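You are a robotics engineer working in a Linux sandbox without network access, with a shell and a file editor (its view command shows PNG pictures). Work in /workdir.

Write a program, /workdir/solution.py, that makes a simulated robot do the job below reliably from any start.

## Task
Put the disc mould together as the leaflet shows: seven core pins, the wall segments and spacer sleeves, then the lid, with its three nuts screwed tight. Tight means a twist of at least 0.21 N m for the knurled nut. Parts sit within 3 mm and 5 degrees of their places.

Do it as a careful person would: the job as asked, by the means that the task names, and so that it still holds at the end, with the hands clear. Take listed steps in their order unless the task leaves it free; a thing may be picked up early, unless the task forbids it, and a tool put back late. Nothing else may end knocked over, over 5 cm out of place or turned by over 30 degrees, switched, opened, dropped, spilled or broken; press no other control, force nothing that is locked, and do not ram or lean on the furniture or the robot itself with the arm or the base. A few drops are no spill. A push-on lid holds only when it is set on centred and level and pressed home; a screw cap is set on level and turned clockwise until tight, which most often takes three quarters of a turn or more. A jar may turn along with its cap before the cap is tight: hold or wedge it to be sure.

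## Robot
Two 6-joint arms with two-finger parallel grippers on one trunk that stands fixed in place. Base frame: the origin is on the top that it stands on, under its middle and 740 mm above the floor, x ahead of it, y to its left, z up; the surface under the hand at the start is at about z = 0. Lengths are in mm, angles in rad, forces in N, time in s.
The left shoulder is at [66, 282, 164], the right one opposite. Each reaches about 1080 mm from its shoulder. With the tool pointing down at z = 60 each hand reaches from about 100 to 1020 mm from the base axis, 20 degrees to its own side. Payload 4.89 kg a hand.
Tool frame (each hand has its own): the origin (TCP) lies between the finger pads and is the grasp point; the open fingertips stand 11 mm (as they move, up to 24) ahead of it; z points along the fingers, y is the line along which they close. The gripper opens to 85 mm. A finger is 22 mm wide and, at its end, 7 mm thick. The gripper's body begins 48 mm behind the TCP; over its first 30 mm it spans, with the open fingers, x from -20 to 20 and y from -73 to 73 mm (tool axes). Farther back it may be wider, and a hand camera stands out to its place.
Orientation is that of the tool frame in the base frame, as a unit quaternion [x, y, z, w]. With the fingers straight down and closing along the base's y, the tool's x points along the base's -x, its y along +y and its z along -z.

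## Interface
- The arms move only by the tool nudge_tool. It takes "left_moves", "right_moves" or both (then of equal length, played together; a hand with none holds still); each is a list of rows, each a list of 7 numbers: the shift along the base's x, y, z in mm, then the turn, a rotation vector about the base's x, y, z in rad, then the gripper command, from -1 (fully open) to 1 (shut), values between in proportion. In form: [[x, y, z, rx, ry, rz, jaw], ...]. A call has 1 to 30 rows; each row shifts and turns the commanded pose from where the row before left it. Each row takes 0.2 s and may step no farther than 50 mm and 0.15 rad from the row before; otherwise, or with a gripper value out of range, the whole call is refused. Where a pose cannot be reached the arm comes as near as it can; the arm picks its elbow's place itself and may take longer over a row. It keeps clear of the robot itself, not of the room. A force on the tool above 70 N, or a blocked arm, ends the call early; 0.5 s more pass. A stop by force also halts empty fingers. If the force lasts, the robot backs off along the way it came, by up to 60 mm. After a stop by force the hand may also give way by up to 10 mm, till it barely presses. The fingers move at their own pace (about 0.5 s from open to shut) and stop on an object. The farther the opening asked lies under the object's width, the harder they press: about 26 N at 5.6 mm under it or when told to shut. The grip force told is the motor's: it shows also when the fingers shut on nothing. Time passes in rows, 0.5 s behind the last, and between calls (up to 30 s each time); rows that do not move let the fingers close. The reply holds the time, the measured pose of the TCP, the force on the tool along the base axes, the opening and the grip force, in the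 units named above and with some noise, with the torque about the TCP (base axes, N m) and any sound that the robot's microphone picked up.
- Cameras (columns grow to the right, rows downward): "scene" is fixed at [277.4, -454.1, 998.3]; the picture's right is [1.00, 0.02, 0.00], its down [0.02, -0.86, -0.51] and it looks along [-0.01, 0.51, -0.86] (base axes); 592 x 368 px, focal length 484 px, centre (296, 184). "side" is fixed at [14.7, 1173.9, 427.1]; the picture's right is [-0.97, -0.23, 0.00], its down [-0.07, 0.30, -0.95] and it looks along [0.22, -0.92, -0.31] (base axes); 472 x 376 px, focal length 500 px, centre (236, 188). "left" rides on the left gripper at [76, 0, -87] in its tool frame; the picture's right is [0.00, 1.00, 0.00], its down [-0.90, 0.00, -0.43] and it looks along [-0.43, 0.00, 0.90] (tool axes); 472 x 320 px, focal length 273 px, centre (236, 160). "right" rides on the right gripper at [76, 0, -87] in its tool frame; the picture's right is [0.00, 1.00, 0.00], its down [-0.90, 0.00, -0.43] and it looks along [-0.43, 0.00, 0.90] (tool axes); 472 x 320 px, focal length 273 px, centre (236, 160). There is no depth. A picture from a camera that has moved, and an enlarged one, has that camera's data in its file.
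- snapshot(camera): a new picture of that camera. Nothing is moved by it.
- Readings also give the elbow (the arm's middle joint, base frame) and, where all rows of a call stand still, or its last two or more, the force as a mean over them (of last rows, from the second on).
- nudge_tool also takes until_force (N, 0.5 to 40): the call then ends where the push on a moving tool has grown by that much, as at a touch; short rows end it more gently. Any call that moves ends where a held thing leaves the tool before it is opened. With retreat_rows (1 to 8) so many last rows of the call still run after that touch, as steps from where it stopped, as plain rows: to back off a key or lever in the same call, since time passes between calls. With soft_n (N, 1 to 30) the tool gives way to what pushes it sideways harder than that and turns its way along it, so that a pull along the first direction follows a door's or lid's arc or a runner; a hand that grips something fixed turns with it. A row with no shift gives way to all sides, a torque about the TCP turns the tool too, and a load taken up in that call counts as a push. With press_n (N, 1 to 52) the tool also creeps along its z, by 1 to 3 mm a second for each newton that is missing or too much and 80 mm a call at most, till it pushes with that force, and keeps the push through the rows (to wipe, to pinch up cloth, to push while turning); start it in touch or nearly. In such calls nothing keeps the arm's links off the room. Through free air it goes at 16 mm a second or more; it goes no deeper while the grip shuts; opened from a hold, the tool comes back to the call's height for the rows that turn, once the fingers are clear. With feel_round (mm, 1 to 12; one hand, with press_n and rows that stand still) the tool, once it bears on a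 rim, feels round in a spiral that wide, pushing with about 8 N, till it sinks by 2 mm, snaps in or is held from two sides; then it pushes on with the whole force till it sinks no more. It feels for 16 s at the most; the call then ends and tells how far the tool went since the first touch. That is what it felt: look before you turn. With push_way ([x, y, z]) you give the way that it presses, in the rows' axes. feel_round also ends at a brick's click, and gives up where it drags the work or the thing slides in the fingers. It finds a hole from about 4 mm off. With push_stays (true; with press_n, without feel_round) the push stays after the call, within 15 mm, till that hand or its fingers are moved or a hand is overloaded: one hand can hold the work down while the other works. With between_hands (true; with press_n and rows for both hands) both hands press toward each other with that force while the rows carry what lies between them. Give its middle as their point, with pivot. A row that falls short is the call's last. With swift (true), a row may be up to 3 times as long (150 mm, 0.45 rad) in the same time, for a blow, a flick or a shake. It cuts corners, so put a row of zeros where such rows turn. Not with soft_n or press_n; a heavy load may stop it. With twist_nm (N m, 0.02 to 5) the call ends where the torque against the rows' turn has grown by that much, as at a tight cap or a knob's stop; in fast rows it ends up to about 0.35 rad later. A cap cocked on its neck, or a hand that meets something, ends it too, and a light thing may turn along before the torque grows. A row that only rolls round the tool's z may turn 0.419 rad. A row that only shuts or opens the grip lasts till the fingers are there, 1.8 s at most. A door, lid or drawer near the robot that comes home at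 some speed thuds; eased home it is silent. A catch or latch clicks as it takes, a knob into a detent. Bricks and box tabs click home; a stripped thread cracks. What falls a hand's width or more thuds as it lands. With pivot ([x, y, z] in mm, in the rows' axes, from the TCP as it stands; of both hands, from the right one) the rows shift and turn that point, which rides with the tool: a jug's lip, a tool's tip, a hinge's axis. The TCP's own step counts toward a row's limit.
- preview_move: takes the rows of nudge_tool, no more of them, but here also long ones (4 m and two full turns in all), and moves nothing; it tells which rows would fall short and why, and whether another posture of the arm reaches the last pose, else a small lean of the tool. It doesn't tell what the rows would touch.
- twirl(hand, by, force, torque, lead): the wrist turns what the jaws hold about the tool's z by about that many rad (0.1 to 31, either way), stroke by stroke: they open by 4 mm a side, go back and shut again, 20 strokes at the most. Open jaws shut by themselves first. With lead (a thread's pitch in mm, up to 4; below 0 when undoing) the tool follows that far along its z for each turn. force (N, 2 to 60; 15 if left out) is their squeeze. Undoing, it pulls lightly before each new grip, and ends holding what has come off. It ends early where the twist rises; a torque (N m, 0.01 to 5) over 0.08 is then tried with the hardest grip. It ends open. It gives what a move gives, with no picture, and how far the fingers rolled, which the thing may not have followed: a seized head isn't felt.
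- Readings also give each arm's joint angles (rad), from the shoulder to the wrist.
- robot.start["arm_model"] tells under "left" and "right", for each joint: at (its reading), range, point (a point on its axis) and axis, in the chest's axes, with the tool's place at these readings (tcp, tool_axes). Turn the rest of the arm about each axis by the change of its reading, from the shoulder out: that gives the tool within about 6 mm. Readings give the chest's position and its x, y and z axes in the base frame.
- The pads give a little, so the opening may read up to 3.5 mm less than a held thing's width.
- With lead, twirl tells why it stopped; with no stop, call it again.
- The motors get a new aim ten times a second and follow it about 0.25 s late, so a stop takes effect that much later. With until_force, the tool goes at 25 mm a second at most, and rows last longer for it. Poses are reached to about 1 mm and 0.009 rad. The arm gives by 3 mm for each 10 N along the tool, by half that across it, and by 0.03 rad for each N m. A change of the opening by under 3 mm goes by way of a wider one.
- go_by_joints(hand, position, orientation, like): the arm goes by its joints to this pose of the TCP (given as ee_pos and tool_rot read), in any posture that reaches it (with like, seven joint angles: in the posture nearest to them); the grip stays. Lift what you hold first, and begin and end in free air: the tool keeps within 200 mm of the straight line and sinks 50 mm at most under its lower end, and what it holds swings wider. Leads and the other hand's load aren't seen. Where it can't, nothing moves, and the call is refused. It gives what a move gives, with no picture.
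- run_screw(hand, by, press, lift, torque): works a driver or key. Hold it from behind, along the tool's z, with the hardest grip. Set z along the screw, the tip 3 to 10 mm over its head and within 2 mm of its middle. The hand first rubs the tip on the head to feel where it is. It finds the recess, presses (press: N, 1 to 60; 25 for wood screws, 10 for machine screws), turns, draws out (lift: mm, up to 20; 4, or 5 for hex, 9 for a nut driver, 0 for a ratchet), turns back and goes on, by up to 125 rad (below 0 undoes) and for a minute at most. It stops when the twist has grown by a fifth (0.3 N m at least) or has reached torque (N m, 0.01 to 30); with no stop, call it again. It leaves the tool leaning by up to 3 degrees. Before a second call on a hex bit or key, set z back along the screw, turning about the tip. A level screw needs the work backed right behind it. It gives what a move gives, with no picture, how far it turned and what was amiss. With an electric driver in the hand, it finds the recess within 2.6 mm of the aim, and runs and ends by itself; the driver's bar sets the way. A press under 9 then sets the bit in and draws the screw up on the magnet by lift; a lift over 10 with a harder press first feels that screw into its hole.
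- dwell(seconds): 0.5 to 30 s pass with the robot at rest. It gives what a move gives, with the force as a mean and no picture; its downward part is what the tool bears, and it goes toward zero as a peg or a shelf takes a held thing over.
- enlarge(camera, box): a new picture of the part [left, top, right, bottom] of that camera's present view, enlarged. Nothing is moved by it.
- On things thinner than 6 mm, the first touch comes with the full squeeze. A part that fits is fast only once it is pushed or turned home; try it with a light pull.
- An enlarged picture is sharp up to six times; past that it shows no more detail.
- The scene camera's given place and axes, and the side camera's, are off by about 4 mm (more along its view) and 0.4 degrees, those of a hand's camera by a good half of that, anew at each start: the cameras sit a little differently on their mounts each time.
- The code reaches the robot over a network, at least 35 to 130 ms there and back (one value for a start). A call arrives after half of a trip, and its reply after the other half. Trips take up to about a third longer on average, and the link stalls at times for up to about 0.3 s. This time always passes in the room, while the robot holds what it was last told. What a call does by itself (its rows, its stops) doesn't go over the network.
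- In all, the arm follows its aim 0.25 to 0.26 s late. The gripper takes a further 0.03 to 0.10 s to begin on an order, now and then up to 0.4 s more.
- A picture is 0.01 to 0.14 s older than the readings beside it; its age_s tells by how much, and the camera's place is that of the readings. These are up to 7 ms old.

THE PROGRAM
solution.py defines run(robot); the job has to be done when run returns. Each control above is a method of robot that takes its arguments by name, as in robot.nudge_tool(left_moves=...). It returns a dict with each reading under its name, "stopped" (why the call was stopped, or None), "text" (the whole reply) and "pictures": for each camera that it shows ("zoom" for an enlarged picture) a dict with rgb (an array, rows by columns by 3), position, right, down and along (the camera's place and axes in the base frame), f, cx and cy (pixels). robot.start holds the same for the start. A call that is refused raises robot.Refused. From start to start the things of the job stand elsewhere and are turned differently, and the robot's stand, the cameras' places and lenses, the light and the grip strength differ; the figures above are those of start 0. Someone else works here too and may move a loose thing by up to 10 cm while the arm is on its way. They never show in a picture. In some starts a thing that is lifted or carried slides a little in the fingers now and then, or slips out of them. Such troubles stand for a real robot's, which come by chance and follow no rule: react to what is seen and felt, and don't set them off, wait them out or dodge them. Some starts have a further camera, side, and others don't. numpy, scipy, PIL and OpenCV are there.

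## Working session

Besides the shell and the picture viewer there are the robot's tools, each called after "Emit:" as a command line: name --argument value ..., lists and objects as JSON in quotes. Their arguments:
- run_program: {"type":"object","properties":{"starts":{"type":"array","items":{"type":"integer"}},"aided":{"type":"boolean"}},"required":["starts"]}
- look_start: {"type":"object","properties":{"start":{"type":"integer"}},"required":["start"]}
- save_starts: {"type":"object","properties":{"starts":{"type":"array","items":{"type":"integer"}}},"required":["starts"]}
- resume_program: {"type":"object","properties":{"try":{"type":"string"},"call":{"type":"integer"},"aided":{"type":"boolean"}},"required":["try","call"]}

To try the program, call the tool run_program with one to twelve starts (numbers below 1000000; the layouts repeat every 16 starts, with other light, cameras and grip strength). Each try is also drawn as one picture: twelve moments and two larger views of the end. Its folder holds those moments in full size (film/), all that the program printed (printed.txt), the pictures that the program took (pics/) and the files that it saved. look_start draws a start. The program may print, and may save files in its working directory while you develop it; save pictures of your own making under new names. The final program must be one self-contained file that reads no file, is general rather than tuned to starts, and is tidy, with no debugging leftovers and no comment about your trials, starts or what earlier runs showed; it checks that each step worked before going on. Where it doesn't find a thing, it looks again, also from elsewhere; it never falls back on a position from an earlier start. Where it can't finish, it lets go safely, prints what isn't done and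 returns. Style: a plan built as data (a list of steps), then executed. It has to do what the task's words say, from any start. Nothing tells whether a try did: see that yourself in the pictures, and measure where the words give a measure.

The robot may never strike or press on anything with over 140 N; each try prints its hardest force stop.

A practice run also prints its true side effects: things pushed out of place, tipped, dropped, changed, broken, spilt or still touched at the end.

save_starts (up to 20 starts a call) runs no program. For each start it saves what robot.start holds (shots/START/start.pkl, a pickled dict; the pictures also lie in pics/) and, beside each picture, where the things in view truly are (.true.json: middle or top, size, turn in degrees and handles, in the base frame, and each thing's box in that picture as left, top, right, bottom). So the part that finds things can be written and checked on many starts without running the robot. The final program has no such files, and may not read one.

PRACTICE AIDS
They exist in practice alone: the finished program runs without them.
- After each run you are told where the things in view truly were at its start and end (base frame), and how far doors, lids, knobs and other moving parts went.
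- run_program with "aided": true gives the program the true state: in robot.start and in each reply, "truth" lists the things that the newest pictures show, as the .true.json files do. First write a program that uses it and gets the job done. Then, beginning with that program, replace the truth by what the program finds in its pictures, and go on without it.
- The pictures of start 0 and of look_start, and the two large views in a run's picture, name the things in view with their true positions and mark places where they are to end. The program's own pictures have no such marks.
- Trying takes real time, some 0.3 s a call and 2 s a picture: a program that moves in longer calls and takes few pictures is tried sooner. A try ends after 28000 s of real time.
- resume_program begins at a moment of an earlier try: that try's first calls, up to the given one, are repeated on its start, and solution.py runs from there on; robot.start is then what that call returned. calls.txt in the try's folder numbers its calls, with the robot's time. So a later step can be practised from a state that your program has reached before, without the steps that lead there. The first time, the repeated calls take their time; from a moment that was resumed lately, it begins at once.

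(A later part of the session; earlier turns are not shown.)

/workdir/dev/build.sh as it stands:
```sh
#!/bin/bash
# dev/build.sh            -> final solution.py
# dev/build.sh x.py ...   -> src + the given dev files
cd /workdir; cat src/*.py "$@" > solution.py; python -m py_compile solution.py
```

```bash
cd /workdir && cat src/70_job.py
```

```text
# ---------------------------------------------------------------- the job

STOCK = {"leaflet": 1, "mould": 1, "rack": 1, "lid": 1, "segment": 3, "nut": 3, "sleeve": 3, "pin": 7}
LEAST_SCORE = {"leaflet": 0.78, "mould": 0.84, "rack": 0.72, "lid": 0.65, "segment": 0.74, "nut": 0.66,
               "sleeve": 0.68, "pin": 0.7}
LEAST_SUPPORT = 0.4
SEATS = {"pin": [pose(hole + UP * HOLE_FLOOR) for hole in HOLES],
         "segment": [flat_pose(0, 0, PLATE_TOP, angle) for angle in STUD_ANGLES],
         "sleeve": [pose(stud + UP * PLATE_TOP) for stud in STUDS],
         "lid": [pose(UP * LID_SEAT)],
         "nut": [pose(stud + UP * NUT_ON_THREAD) for stud in STUDS]}
# How far over its seat a part first meets the mould.
ENTRY = {"pin": DISC_TOP - HOLE_FLOOR, "segment": WALL_HEIGHT, "sleeve": STUD_TOP - PLATE_TOP,
         "lid": STUD_TOP - LID_SEAT, "nut": STUD_TOP - NUT_ON_THREAD}
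SEATING_FORCE = {"pin": 8, "segment": 10, "sleeve": 8, "lid": 10, "nut": 5}
# A part that seems no higher than this over its seat is on it.
SEATED = {"pin": 6.0, "segment": 4.0, "sleeve": 6.0, "lid": 3.0, "nut": 3.0}
TIGHT = 0.33         # N m, with room to spare over the 0.21 that are asked for
# Survey stations for the left arm, mirrored for the right: x, y, z, yaw, lean.
STATIONS = [(330, 90, 480, 90, -10), (330, 300, 480, 90, -10), (330, 510, 480, 90, -10),
            (380, 560, 420, 170, 0), (380, 150, 420, 170, 0)]
MORE_STATIONS = [(520, 300, 440, 20, 0), (520, 620, 440, 20, 0), (200, 720, 400, 230, 0), (200, 120, 400, 130, 0)]
# Views of the disc for calibration: distance, roll, lean, how far aside the disc is.
DISC_VIEWS = [(270, -130, 0, 50), (185, -65, 0, 0), (190, 0, -20, 0), (185, 65, 0, 0), (270, 130, 0, -50)]


class Job:
    def __init__(self, robot):
        self.robot = robot
        self.room = Room(find_wall(robot.start["pictures"]["scene"]) - 15, [Thing("unseen", np.eye(4))])
        self.arms = left, right = [Arm(robot, name, self.room) for name in ("left", "right")]
        left.other, right.other = right, left
        self.active = right
        self.grasp = None
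        self.lost = None
        self.mould_poses = {}
        self.survey_views = []

    def use(self, arm, park=PARKS[0]):
        """Make room for one arm by parking the other."""
        if row_size(arm.other.aim, park_pose(arm.other, park)) > 0.2:
            arm.other.travel(park_pose(arm.other, park))
        self.active = arm

    def seat(self, arm, kind, slot):
        """A part's place, by the mould's pose as this arm's own camera measured it."""
        return self.mould_poses[arm] @ SEATS[kind][slot]

    # ---- finding

    def tour(self, arm, poses, points=None):
        """A picture from each of these poses that the arm can get to."""
        self.use(arm)
        arm.opening = FULL_OPENING
        for T in poses:
            with suppress(NoWay):
                arm.travel(T)
                yield arm, arm.view(points)

    def stations_around(self, arm, point, distance):
        """Free poses from which to see a point, one from each of three sides where there is room."""
        stations = []
        for side in (-120, 0, 120):
            poses = (arm.viewpoint(point, distance, (side + aside) * DEG, lean * DEG)
                     for lean in (10, -10) for aside in (0, -35, 35))
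            stations += islice((T for T in poses if pose_cost(arm, PARKS[0], self.room, T, FULL_OPENING, 0) < 1), 1)
        return stations

    def look_around(self, point, distance, points=None):
        arm = max((self.active, self.active.other), key=lambda arm: len(self.stations_around(arm, point, distance)))
        return list(self.tour(arm, self.stations_around(arm, point, distance), points))

    def survey(self, stations):
        views = []
        for arm in (self.active, self.active.other):
            side = -arm.kinematics.side
            views += self.tour(arm, [pose((x, side * y, z), tool_down(side * yaw * DEG, lean * DEG))
                                     for x, y, z, yaw, lean in stations])
        return views

    def missing(self):
        return [kind for kind, count in STOCK.items() if len(self.room.all(kind)) < count]

    def identify(self, views, kinds=STOCK):
        """Add to the room those missing things that the views show standing."""
        views = [replace(view, camera=view.tool @ CAMERA_MOUNT @ arm.camera_fix) for arm, view in views]
        if self.room.bench is None:
            self.room.bench = Maps(views).bench()
        for kind in kinds:
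            if kind in self.missing():
                known = self.room.without(*self.room.all("unseen")).things
                for score, thing in Maps(views, known).find(kind, STOCK[kind] - len(self.room.all(kind)), self.room.bench):
                    if score > LEAST_SCORE[kind]:
                        self.room.things.append(thing)
                        if kind == "rack":
                            self.room.things += [Thing("pin", thing.pose @ pose((RACK_PITCH * i, 0, RACK_FLOOR)))
                                                 for i in range(-3, 4)]

    def find_everything(self):
        """Look over the whole bench."""
        for arm in self.arms:
            if arm.aim[2, 3] < 375:
                arm.slide(shifted(arm.aim, UP * (380 - arm.aim[2, 3])), 1)
        for stations in (STATIONS, MORE_STATIONS):
            self.survey_views += self.survey(stations)
            self.room.things[:] = self.room.all("unseen")
            self.identify(self.survey_views)
            if not self.missing():
                break
        if {"leaflet", "mould", "rack"} & set(self.missing()):
            raise Trouble(f"did not find: {', '.join(self.missing())}")
        self.room.forget(*self.room.all("unseen"))

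    def calibrate(self):
        """Measure the mould closely with each hand's camera, and with it that camera's mount."""
        mould = self.room.all("mould")[0]
        middle = apply(mould.pose, UP * DISC_TOP)
        for arm in (self.active, self.active.other):
            self.use(arm)
            arm.camera_fix, views = np.eye(4), []
            for distance, roll, lean, aside in DISC_VIEWS:
                T = arm.viewpoint(middle, distance, roll * DEG, lean * DEG)
                with suppress(NoWay):
                    arm.travel(shifted(T, aside * T[:3, 1]))
                    views.append(arm.view(middle + polar(DISC_R + 14, around(8))))
            if len(views) < 3:
                raise Trouble(f"the {arm.name} arm cannot look at the mould")
            arm.camera_fix, self.mould_poses[arm], support = fit_camera(views, mould, self.room)
            if support < 0.5:
                raise Trouble(f"the {arm.name} camera does not show the mould's disc clearly")
            mould.pose = self.mould_poses[arm]
        self.room.things[:] = [mould] + self.room.all("leaflet")
        self.identify(self.survey_views)

    def leads(self, views, kind, near, scope):
        """The likeliest points at which the views show a small part, favouring those within `scope` of a point."""
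        known = [replace(thing, kind="rack tabs") if (kind, thing.kind) == ("pin", "rack") else thing
                 for thing in self.room.things]
        spots = Maps([view for _, view in views], known).spots(kind, self.room.bench)
        spots.sort(key=lambda spot: -spot[0] / (1 + (length((spot[1] - near)[:2]) / scope) ** 2))
        return [np.maximum(point, (-np.inf, -np.inf, 9)) for _, point in spots[:3]]

    def locate(self, kind, point):
        """Look at a point from three sides; if a small part is there, add it to the room as it lies."""
        views = [view for _, view in self.look_around(point, 220, point + 55 * BALL)]
        if len(views) > 1:
            T, support = fit_freely(views, kind, point, self.room)
            if support > LEAST_SUPPORT:
                self.room.things.append(Thing(kind, T, just_found=True))

    def search(self, kind, near):
        """Look for a missing part, first around a point, then over the whole bench."""
        count, tried = len(self.room.all(kind)), []
        for stations in (None, STATIONS + MORE_STATIONS):
            views = self.survey(stations) if stations else self.look_around(np.r_[near[:2], 10], 380)
            if views and kind not in SMALL_PARTS:
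                self.identify(views, [kind])
            elif views:
                for point in self.leads(views, kind, near, 600 if stations else 100) + [near]:
                    if len(self.room.all(kind)) == count and all(length(point - other) > 10 for other in tried):
                        self.locate(kind, point)
                        tried.append(point)
            if len(self.room.all(kind)) > count:
                break

    def measure(self, arm, part):
        """Look closely at a loose part and correct its pose."""
        found, support = fit_resting(arm.view(surroundings(part.kind, part.pose)), part, self.room)
        if support > LEAST_SUPPORT:
            part.pose = found
        elif not part.just_found:
            raise Lost(part, "is not where it was seen")

    def measure_in_hand(self, arm):
        """Look at how the held part lies between the fingers; it may have slid down or tipped."""
        kind = arm.held.kind
        view = arm.view(surroundings(kind, arm.pose @ arm.in_hand))
        frame = pose(apply(view.tool, UP * 12), tool_down(np.arctan2(-view.tool[0, 1], view.tool[1, 1])))
        tip, spin = np.array({"segment": (2, 0.6), "lid": (1.5, 1.5)}.get(kind, (0.7, 0))) * DEG
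        found, support = fit_pose(view, kind, view.tool @ arm.in_hand, self.room, frame, (0.8, 0.4, 2, 0.3 * DEG, tip, spin),
                                  (span(4, 1), 0, span(8, 1) + 5, 0, span(6 * DEG, 2 * DEG), span(2 * spin, DEG)))
        if support > LEAST_SUPPORT:
            arm.in_hand = inverse(view.tool) @ found

    def height_over(self, arm, part, seat):
        """Look at a part that was set on its seat, from other sides too if need be: how far over it is it?"""
        free = 0.5 * DEG * (part.kind not in SMALL_PARTS)
        points = surroundings(part.kind, shifted(seat, 6 * UP))
        for _, view in chain([(arm, arm.view(points))], self.tour(arm, self.stations_around(arm, points.mean(0), 220), points)):
            found, support = fit_pose(view, part.kind, seat, self.room.without(part), seat, (0.5, 0.5, 12, free, free, free),
                                      (span(1, 1), span(1, 1), span(14, 1) + 10, 0, 0, 0))
            if support > LEAST_SUPPORT:
                height = found[2, 3] - seat[2, 3]
                part.pose = found if height > SEATED[part.kind] else seat
                return height
        raise Lost(part, "is not on its seat")

    # ---- handling

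    def pick(self, part, goals):
        """Take a part up in a way that lets it be set down at one of the goals. False if there is none."""
        for grasp in islice(plan_grasps(self.arms, self.active, self.room, part, goals), 12):
            arm = grasp.arm
            with suppress(NoWay):
                self.use(arm, grasp.park)
                arm.opening = grasp.opening
                arm.travel(backed_off(grasp.tool(part.pose), STANDOFF))
                self.measure(arm, part)
                T = grasp.tool(part.pose)
                if (pose_cost(arm, grasp.park, self.room, T, grasp.opening, LIFT) < np.inf
                        and arm.reaches([backed_off(T, 40), T, shifted(T, UP * LIFT)])):
                    self.close_on(arm, T, part, grasp.width)
                    miss = inverse(arm.tool) @ T
                    miss = pose(miss[:3, 3] * (1, 0, 1), turn(turn_between(np.eye(4), miss) * (0, 1, 0)))
                    self.grasp, part.just_found = grasp, False
                    arm.held, arm.in_hand, arm.grip_width = part, miss @ grasp.in_hand, grasp.width
                    self.room.forget(part)
                    if not arm.slide_to_first([shifted(arm.aim, UP * height) for height in (65, 45)], 0.4):
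                        arm.slide(shifted(arm.aim, UP * LIFT), 0.4)
                    return True
        return False

    def close_on(self, arm, T, part, width):
        """Go in along the fingers and shut them; back out if they meet something or find nothing."""
        start, opening = arm.aim, arm.opening
        arm.slide(backed_off(T, 48), 0.3)
        touched = any(arm.creep(arm.corrected(backed_off(T, gap)), 6) for gap in (20, 0))
        if not touched or length(arm.tool[:3, 3] - T[:3, 3]) < 2:
            arm.set_opening(0)
            if abs(arm.width - width) < 2.5:
                return
            arm.set_opening(opening)
        arm.slide(start)
        raise Lost(part, "was not between the fingers")

    def carry_over(self, goals):
        """Carry the held part to above the handiest of the goals, and give that goal."""
        arm = self.active
        _, goal = best_goal(replace(self.grasp, in_hand=arm.in_hand), self.room, goals)
        if goal is None:
            raise NoWay(f"no room to set the {arm.held.kind} down")
        arm.travel(shifted(goal @ inverse(arm.in_hand), UP * hover_height(goal)))
        return goal

    def lower(self, arm, goal):
        """Lower the held part onto its seat, feeling for the way in where it catches. True once it is there."""
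        kind = arm.held.kind
        T = goal @ inverse(arm.in_hand)
        if not any(arm.creep(arm.corrected(shifted(T, UP * (ENTRY[kind] + gap))), 5) for gap in (9, 6, 3)):
            arm.creep(arm.corrected(shifted(T, -3 * UP)), SEATING_FORCE[kind], 3)
        if arm.tool[2, 3] - T[2, 3] > SEATED[kind]:
            arm.feel_in(SEATING_FORCE[kind])
        return arm.tool[2, 3] - T[2, 3] < SEATED[kind]

    def let_go(self, arm):
        """Open the fingers where the held part is, and back off."""
        part, arm.held = arm.held, None
        part.pose = arm.tool @ arm.in_hand
        if part.kind in SMALL_PARTS:
            part.pose = settled(part.kind, part.pose)
        self.room.things.append(part)
        arm.set_opening(release_opening(arm.grip_width))
        arm.slide(backed_off(arm.aim, STANDOFF))

    def put_down(self):
        """Set the held part down on a free spot or, failing that, on what is under it."""
        arm, part = self.active, self.active.held
        for goals in resting_places((arm, arm.other), self.room, part.kind):
            with suppress(NoWay):
                goal = self.carry_over(goals)
                arm.creep(shifted(goal @ inverse(arm.in_hand), 12 * UP), 5)
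                break
        any(arm.creep(shifted(arm.aim, -45 * UP), 3, 1.5) for _ in range(10))
        self.let_go(arm)

    def move_aside(self, part):
        """Move a part to a free spot, standing if that can be done. False if it cannot be taken."""
        arms = sorted(self.arms, key=lambda arm: length(arm.kinematics.foot - part.middle))
        if not any(self.pick(part, goals) for goals in resting_places(arms, self.room.without(part), part.kind)):
            return False
        self.put_down()
        return True

    def fetch(self, kind, seat):
        """Take up a loose part for a seat. A fallen one is stood up first; where there is no way to
        take any, one of them, or else a neighbour, is moved to a free spot."""
        for _ in range(5):
            if not self.room.loose(kind):
                self.search(kind, seat[:3, 3])
            if not self.room.loose(kind):
                raise Gone(f"did not find a loose {kind}")
            parts = sorted(self.room.loose(kind), key=lambda part: length(part.middle - seat[:3, 3]))
            if any(self.move_aside(part) for part in parts if part.fallen):
                continue
            if any(self.pick(part, variants(kind, seat)) for part in parts if not part.fallen):
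                return
            neighbours = sorted((other for other in self.room.loose(*BULK) if other not in parts),
                                key=lambda other: other.distance(parts[0].middle))
            if not any(self.move_aside(part) for part in [part for part in parts if not part.fallen] + neighbours[:2]):
                break
        raise NoWay(f"found no way to take a {kind}")

    def insert(self, kind, slot):
        """Fetch a part, lower it onto its seat, let go and see that it is there."""
        self.fetch(kind, self.seat(self.active, kind, slot))
        arm, part = self.active, self.active.held
        for _ in range(3):
            goal = self.carry_over(variants(kind, self.seat(arm, kind, slot)))
            self.measure_in_hand(arm)
            if self.lower(arm, goal):
                break
            arm.slide(shifted(arm.aim, UP * (ENTRY[kind] + 5)), 0.3)
        else:
            raise Trouble(f"the {kind} does not go in")
        self.let_go(arm)
        height = self.height_over(arm, part, goal)
        if height > SEATED[kind]:
            raise Trouble(f"the {kind} stands {height:.0f} mm off its seat")
        return part

    def occupant(self, kind, slot):
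        """The part that is known to be on a seat, if any is."""
        seated = Thing(kind, self.seat(self.active, kind, slot))
        for part in self.room.all(kind):
            offset = part.middle - seated.middle
            if (part.placed or part.just_found) and not part.fallen and length(offset[:2]) < 4 and offset[2] < SEATED[kind]:
                return part
        return None

    def fit_part(self, kind, slot):
        """See to it that a part is on its seat."""
        part = self.occupant(kind, slot) or self.insert(kind, slot)
        part.placed = True
        return part

    def twirl(self, arm, by, **options):
        """Turn what the fingers hold along the thread, and tell why that stopped."""
        reply = self.robot.twirl(hand=arm.name, by=by, lead=float(np.sign(by) * NUT_LEAD), **options)
        arm.read(reply)
        arm.aim, arm.opening = arm.pose, round(arm.width)
        return reply["stopped"] or ""

    def tighten(self, slot):
        """Run a nut down its stud and tighten it; if it binds on the way, turn it back for another try."""
        nut, arm = self.fit_part("nut", slot), self.active
        seat = self.mould_poses[arm] @ pose(STUDS[slot] + UP * NUT_SEAT)
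        bearing = arm.kinematics.stance(pose(seat[:3, 3], tool_down()))[0]
        hold = Hold(seat[:3, 3], bearing, nut.pose[2, 3] + FINGER_LEVEL["nut"] + 1, GRIP_WIDTH["nut"])
        T = hold.tool(0)
        self.use(arm)
        arm.opening = release_opening(hold.width)
        arm.travel(backed_off(T, STANDOFF))
        arm.view()
        self.close_on(arm, T, nut, hold.width)
        stop = next(filter(None, (self.twirl(arm, 31, torque=TIGHT) for _ in range(5))), "")
        arm.slide(backed_off(arm.aim, STANDOFF))
        height = self.height_over(arm, nut, seat)
        if height > SEATED["nut"] or "torque asked for" not in stop:
            raise Trouble("the nut is not tight on the lid")

    def recover(self):
        """After trouble: put down what is held, draw back, and find what was lost."""
        arm = self.active
        if arm.held:
            self.put_down()
        elif arm.aim[2, 3] < 130:
            arm.slide_to_first([backed_off(arm.aim, STANDOFF), shifted(arm.aim, UP * STANDOFF), backed_off(arm.aim, 40)])
        if self.lost:
            part, self.lost = self.lost, None
            self.room.forget(part)
            self.search(part.kind, part.middle)

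    def withdraw(self):
        """Take the hands clear of the work."""
        self.lost = None
        self.recover()
        self.active.travel(park_pose(self.active, PARKS[0]))


@dataclass
class Step:
    aim: str
    action: callable
    arguments: tuple = ()
    tries: int = 7


PLAN = [Step("find the parts", Job.find_everything, tries=2),
        Step("measure the mould", Job.calibrate, tries=2),
        *(Step(f"fit {kind} {slot + 1}", Job.fit_part, (kind, slot))
          for kind in ("pin", "segment", "sleeve", "lid") for slot in range(STOCK[kind])),
        *(step for slot in range(STOCK["nut"]) for step in (Step(f"put nut {slot + 1} on", Job.fit_part, ("nut", slot)),
                                                            Step(f"tighten nut {slot + 1}", Job.tighten, (slot,))))]
WITHDRAW = Step("take the hands clear", Job.withdraw, tries=3)


def carry_out(job, step):
    """Try a step until it has worked; False if it has not."""
    for attempt in range(step.tries):
        try:
            if attempt:
                job.recover()
            step.action(job, *step.arguments)
            return True
        except (Trouble, job.robot.Refused) as trouble:
            print(f"{step.aim}: {trouble}")
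            if isinstance(trouble, Lost):
                job.lost = trouble.part
            if isinstance(trouble, Gone):
                break
    return False


def run(robot):
    job = Job(robot)
    steps = list(PLAN)
    while steps and carry_out(job, steps[0]):
        steps.pop(0)
    if not carry_out(job, WITHDRAW):
        steps.append(WITHDRAW)
    print("Not done: " + ", ".join(step.aim for step in steps) if steps else "The mould is together and its nuts are tight.")
```

```bash
cd /workdir && cat dev/rec.py dev/t_chaos.py dev/lib.py dev/d6.py dev/d7.py dev/d3.py dev/ed.py dev/b3.py; ls runs
```

```text
# ---- dev recorder
import pickle, builtins, traceback
REC = []
TRUTH = {}
LOG = open('log.txt', 'w')
NOW = [0.0]
def note(*a):
    LOG.write(f'{NOW[0]:6.1f} {NCALL[0]:4d} ' + ' '.join(str(np.round(x, 2)) if isinstance(x, (np.ndarray, float)) else str(x) for x in a) + '\n'); LOG.flush()
NCALL = [0]
class Spy:
    def __init__(self, robot):
        self._r = robot; self.start = robot.start; self.Refused = robot.Refused
    def __getattr__(self, name):
        f = getattr(self._r, name)
        def call(**k):
            NCALL[0] += 1
            r = f(**k)
            if 'time' in r: NOW[0] = r['time']
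            if 'truth' in r: TRUTH['now'] = r['truth']
            if name == 'twirl': note('twirl', r['fingers rolled'], r.get('strokes'), np.array(r[k['hand'] + '_ee_pos']), r[k['hand'] + '_wrist_torque'])
            if 'feel_round' in k: note('FEEL', np.array(r[[x for x in k if 'moves' in x][0][:-6] + '_ee_pos']), np.array(r[[x for x in k if 'moves' in x][0][:-6] + '_contact_force']), r['text'][:420].replace('\n', ' | '))
            if r.get('heard'): note('HEARD', r['heard'])
            if r.get('stopped') and 'as much as was asked' not in r['stopped']: note('STOP', name, r['stopped'][:150])
            return r
        return call
_view = Arm.view
def _spy_view(self, *a, **k):
    v = _view(self, *a, **k)
    import inspect
    REC.append(dict(view={k: getattr(v, k) for k in ('picture', 'camera', 'tool', 'opening', 'robot')}, arm=self.name, fn=[f.function for f in inspect.stack()[1:4]], t=NOW[0], call=NCALL[0], truth=TRUTH.pop('now', None),
                    held=self.held and self.held.kind, in_hand=self.in_hand, fix=self.camera_fix, ee=self.pose, wall=self.room.wall,
                    things=[(t.kind, t.pose.copy(), t.placed) for t in self.room.things]))
    return v
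Arm.view = _spy_view
_print = print
def print(*a): note('PRINT', *a); _print(*a)
def wrap_fn(owner, name, show):
    f = getattr(owner, name) if owner else globals()[name]
    def g(*a, **k):
        r = f(*a, **k); show(r, *a, **k); return r
    setattr(owner, name, g) if owner else globals().__setitem__(name, g)
def six(T): return np.r_[T[:3, 3], Rotation.from_matrix(T[:3, :3]).as_rotvec() / DEG]
def show_fit(r, view, kind, T, room, frame, spread, ranges):
    import inspect
    REC[-1].setdefault('fits', []).append(dict(kind=kind, T=T, found=r[0], support=r[1], frame=frame, spread=spread))
    if kind != 'mould': note('fit', f'#{len(REC)-1}', inspect.stack()[2].function, kind, r[0][:3, 3], 'change', six(inverse(frame) @ r[0] @ inverse(T) @ frame), 'support', r[1], nearest_truth(kind, Thing(kind, r[0]).middle, 1) or '')
wrap_fn(None, 'fit_pose', show_fit)
wrap_fn(None, 'fit_camera', lambda r, *a: note('camera', six(r[0]), 'mould', six(r[1]), r[2]))
wrap_fn(Arm, 'creep', lambda r, a, goal, *k: note('creep', a.name, 'touch' if r else 'free', 'at', a.tool[:3, 3], 'pose-aim', a.pose[:3, 3] - a.aim[:3, 3], 'F', a.force))
wrap_fn(Arm, 'set_opening', lambda r, a, w: note('grip', w, a.width))
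wrap_fn(Job, 'identify', lambda r, j, v, *k: note('identify', len(v), 'missing', j.missing(), [(t.kind[:2], *np.round(t.middle).astype(int).tolist()) for t in j.room.things if not t.placed and (t.kind != 'pin' or tilt_of(t.pose) > .1)]))
wrap_fn(Job, 'pick', lambda r, j, p, g: note('picked', p.kind, j.active.name, 'lean', float(np.arcsin(-j.active.aim[2, 0]) / DEG), 'cost', float(j.grasp.cost), 'w', j.grasp.width) if r else note('no pick', p.kind, p.middle))
NAME = {'pin': 'core pin', 'segment': 'wall segment', 'sleeve': 'spacer sleeve', 'lid': 'mould lid', 'nut': 'knurled nut'}
def nearest_truth(kind, point, back=3):
    ts = [t for r in REC[-back:] for t in r['truth'] or [] if t['name'] == NAME[kind]]
    t = min(ts, key=lambda t: length(np.array(t['centre']) - point), default=None)
    return t and f"truth {t['centre']} t{t['tilt']}"
def show_free(r, views, kind, point, room):
    REC[-1]['free'] = dict(kind=kind, point=point, n=len(views), found=r[0], support=r[1])
    note('FREE', f'#{len(REC)-1}', kind, len(views), 'at', point, 'support', r[1], *(() if r[0] is None else (Thing(kind, r[0]).middle, 'tilt', tilt_of(r[0]) / DEG)), nearest_truth(kind, point))
wrap_fn(None, 'fit_freely', show_free)
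wrap_fn(Job, 'leads', lambda r, j, v, kind, near, scope: note('LEADS', f'#{len(REC)-1}', kind, len(v), 'near', near, [p.tolist() for p in r]))
wrap_fn(Job, 'let_go', lambda r, j, a: note('let go', j.room.things[-1].kind, j.room.things[-1].middle, 'tilt', tilt_of(j.room.things[-1].pose) / DEG, 'lean', float(np.arcsin(-a.aim[2, 0]) / DEG)))
_lower = Job.lower
def _spy_lower(j, arm, goal):
    r = _lower(j, arm, goal); note('lower', r, 'off', six(inverse(goal) @ arm.tool @ arm.in_hand)); return r
Job.lower = _spy_lower
_carry = carry_out
def carry_out(job, step):
    note('==', step.aim); r = _carry(job, step); pickle.dump(REC, open('log.pkl', 'wb')); return r
_run = run
def run(robot):
    np.set_printoptions(precision=2, suppress=True, linewidth=200)
    try: _run(Spy(robot))
    except Exception: note(traceback.format_exc()); print(traceback.format_exc()[-400:])
    finally: pickle.dump(REC, open('log.pkl', 'wb'))


# ---- dev: deliberate drops inside the real steps
import random
DROPS = []
_pick2 = Job.pick
def _drop_pick(job, part, goals):
    r = _pick2(job, part, goals)
    if r and part.kind in DROPS:
        DROPS.remove(part.kind); arm = job.active
        axis = arm.aim[:3, 1]
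        tip = random.choice((-1, -1, 1)) * random.uniform(*{'nut': (40, 60), 'pin': (0, 40), 'sleeve': (25, 50)}.get(part.kind, (0, 5))) * DEG
        down = random.uniform(0, 25) if part.kind != 'nut' else -random.uniform(0, 30)
        arm.slide_to_first([pose(arm.aim[:3, 3] - UP * down, turn(axis * t) @ arm.aim[:3, :3]) for t in (tip, -tip, tip / 2, -tip / 2)])
        arm.held = None; arm.opening = release_opening(arm.grip_width) + 12
        spin = axis * np.sign(tip) * 0.12 * (part.kind == 'nut')
        note('DROP', part.kind, tip / DEG, part.middle)
        arm.send([pose(arm.aim[:3, 3] + UP * 4 * i, turn(spin * min(i, 2)) @ arm.aim[:3, :3]) for i in range(1, 5)])
        raise Lost(part, 'was dropped on purpose')
    return r
Job.pick = _drop_pick
def dropped_fit(job, kind, slot, armed):
    if armed: DROPS.append(kind); armed.clear()
    job.fit_part(kind, slot)
def probe(job):
    for kind, point in random.sample([('pin', job.seat(job.active, 'pin', 3)[:3, 3] + UP * 27), ('sleeve', job.seat(job.active, 'sleeve', 1)[:3, 3] + UP * 18),
                        ('nut', job.seat(job.active, 'nut', 2)[:3, 3] + UP * 8), ('pin', job.room.all('rack')[0].pose[:3, 3] + UP * 30)], 1):
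        n = len(job.room.things); note('PROBE', kind); job.locate(kind, point); del job.room.things[n:]
PLAN = PLAN[:2] + [Step(f'drop {k}', dropped_fit, (k, s, [1]), 4) for k, s in (('pin', 0), ('pin', 1), ('sleeve', 0), ('nut', 1), ('nut', 2))] + [Step('probe', probe, (), 1)]
_carry2 = carry_out
def carry_out(job, step):
    return _carry2(job, step) or (step.aim[:4] == 'drop' and _carry2(job, WITHDRAW))
import sys,glob,pickle,time,os; sys.path.insert(0,'/workdir/dev')
exec(''.join(open(f).read() for f in sorted(glob.glob('/workdir/src/*.py'))))
from v import sheet
np.set_printoptions(precision=2,suppress=True,linewidth=200)
def latest(s,name='log.pkl'): return sorted(glob.glob(f'/workdir/runs/*_start{s}/{name}'))[-1]
def views_of(rec): return [View(**d) for d in rec]
import json
KIND={'core pin':'pin','wall segment':'segment','spacer sleeve':'sleeve','mould lid':'lid','knurled nut':'nut','leaflet':'leaflet'}
def truth_pose(t):
    k=KIND.get(t['name']); c=np.array(t['centre'],float); a=(t['yaw']+90)*DEG
    if k=='segment': c=c-polar(64,a)
    if k=='lid': c=c-polar(18.3,a)
    return k,flat_pose(c[0],c[1],t['foot_top_z'][0],a)
def truth_start(s):
    out=[]
    for f in glob.glob(f'/workdir/shots/{s%16}/pics/*.true.json'):
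        for t in json.load(open(f))['things']:
            k,T=truth_pose(t)
            if k and not any(kk==k and length(TT[:3,3]-T[:3,3])<5 for kk,TT in out): out.append((k,T))
    return out
from d3 import *
def frees(pattern):
    for f in sorted(glob.glob(f'/workdir/runs/{pattern}/log.pkl')):
        rec=pickle.load(open(f,'rb'))
        for i,r in enumerate(rec):
            if 'free' in r:
                d=r['free']; tr=[t for q in rec[i-2:i+1] for t in q['truth'] or [] if KIND.get(t['name'])==d['kind']]
                t=min(tr,key=lambda t:length(np.array(t['centre'])-d['point']),default=None)
                yield f.split('/')[-2],i,d,[View(**q['view']) for q in rec[i-d['n']+1:i+1]],Room(r['wall'],[Thing(*t) for t in r['things']]),t
if __name__=='__main__':
    ims=[]
    for run,i,d,views,room,t in frees('014*'):
        if d['kind']=='pin' and 0.4<d['support']<0.53 and t and t['tilt']==90:
            print(run,i,d['support'],Thing('pin',d['found']).middle,t['centre'])
            ims+=[overlay(v,'pin',d['found'],room,34) for v in views]
    sheet(ims[:12],6,'/tmp/a.png',0.75)
from d6 import *
for n,(run,i,d,views,room,t) in enumerate(frees(sys.argv[2])):
    if n%2!=int(sys.argv[1]): continue
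    k=d['kind']
    if k=='nut' and d['support']>0.6: continue
    if k=='sleeve' and d['support']>0.7 or k!='pin' and d['support']<0.24: continue
    t0=time.time(); T,s=fit_freely(views,k,np.maximum(d['point'],(-1e9,-1e9,9)),room)
    e=length(Thing(k,T).middle-t['centre']) if t and T is not None else 99
    print(f"{k[0]} {d['support']:.2f}>{s:.2f} e{min(e,99):.1f} t{tilt_of(T)/DEG if T is not None else -1:.0f};",end=' ',flush=True)
print(f'{time.time()-t0:.0f}s')
from d1 import *
ims=[]
def overlay(v,kind,T,room,half=40):
    c=Thing(kind,T).middle
    pts,_=visible_edges(v,kind,T,room)
    p=v.project(c); h=half*v.picture['f']/length(v.camera[:3,3]-c); k=170/h
    M=np.array([[k,0,170-p[0]*k],[0,k,170-p[1]*k]])
    im=cv2.warpAffine(np.uint8(255*(v.picture['rgb']/255.)**0.7),M,(340,340),flags=cv2.INTER_CUBIC)
    for q in (v.project(apply(T,pts))-p)*k+170: cv2.circle(im,tuple(np.round(q).astype(int)),1,(255,0,0),-1)
    return im
if __name__=='__main__':
  for s,kind,near,room,wide,close,loose in cases((6,23),('pin',)):
    if len(loose)==2:
        c=[l[0] for l in loose if l[1]==90][0]
        T,sup=fit_freely(close,kind,c,room); print(s,c,Thing(kind,T).middle,tilt_of(T)/DEG,sup)
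        ims+=[overlay(v,kind,T,room) for v in close]
  sheet(ims,3,'/tmp/a.png',1)
def sub(f,a,b,n=1):
    f='/workdir/src/'+f
    s=open(f).read(); assert s.count(a)>=1,(f,a); open(f,'w').write(s.replace(a,b) if n==0 else s.replace(a,b,n))
def cut(f,start,end,new):
    """replace from the line that starts with `start` up to (not including) `end`"""
    f='/workdir/src/'+f
    s=open(f).read(); i=s.index(start); j=s.index(end,i+1) if end else len(s); open(f,'w').write(s[:i]+new+s[j:])
import re,glob,sys,numpy as np,collections
np.set_printoptions(precision=2,suppress=True,linewidth=200)
pat=sys.argv[1]
S=collections.defaultdict(list)
for f in sorted(glob.glob(f'/workdir/runs/{pat}/log.txt')):
    kind=None; nc=0
    for l in open(f):
        m=re.search(r'fit #\d+ (\w+) (\w+) \[(.*?)\] change \[(.*?)\] support ([\d.]+)',l)
        if m:
            S[m[2],m[1]].append([*map(float,m[4].split()),float(m[5])]); kind=m[2]; nc=0
        if ' creep ' in l: nc+=1
        m=re.search(r'lower (\w+) off \[(.*?)\]',l)
        if m:
            S[kind,'lower'].append([*map(float,m[2].split()),nc])
            if nc>2 or m[1]!='True': print(f.split('/')[-2],l.strip(),kind,nc)
for k in sorted(S):
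    a=np.array(S[k]); print(k,len(a),'\n   mean',a.mean(0),'sd',a.std(0),'\n   min ',a.min(0),'max',a.max(0))
002_start1
003_start0
004_start0
005_start0
006_start0
007_start0
007_start14
007_start2
007_start9
008_start16
009_start0
010_start0
010_start1
010_start10
010_start11
010_start12
010_start14
010_start15
010_start2
010_start3
010_start5
010_start7
010_start9
011_start10
012_start0
012_start17
012_start18
012_start19
012_start20
012_start22
012_start24
012_start25
012_start28
012_start29
013_start13
013_start21
013_start23
013_start4
013_start6
013_start8
014_start1
014_start10
014_start12
014_start2
014_start3
014_start5
014_start7
014_start9
```

```bash
cd /workdir && dev/build.sh dev/rec.py && wc solution.py
```

```text
 1872 10693 89120 solution.py
```

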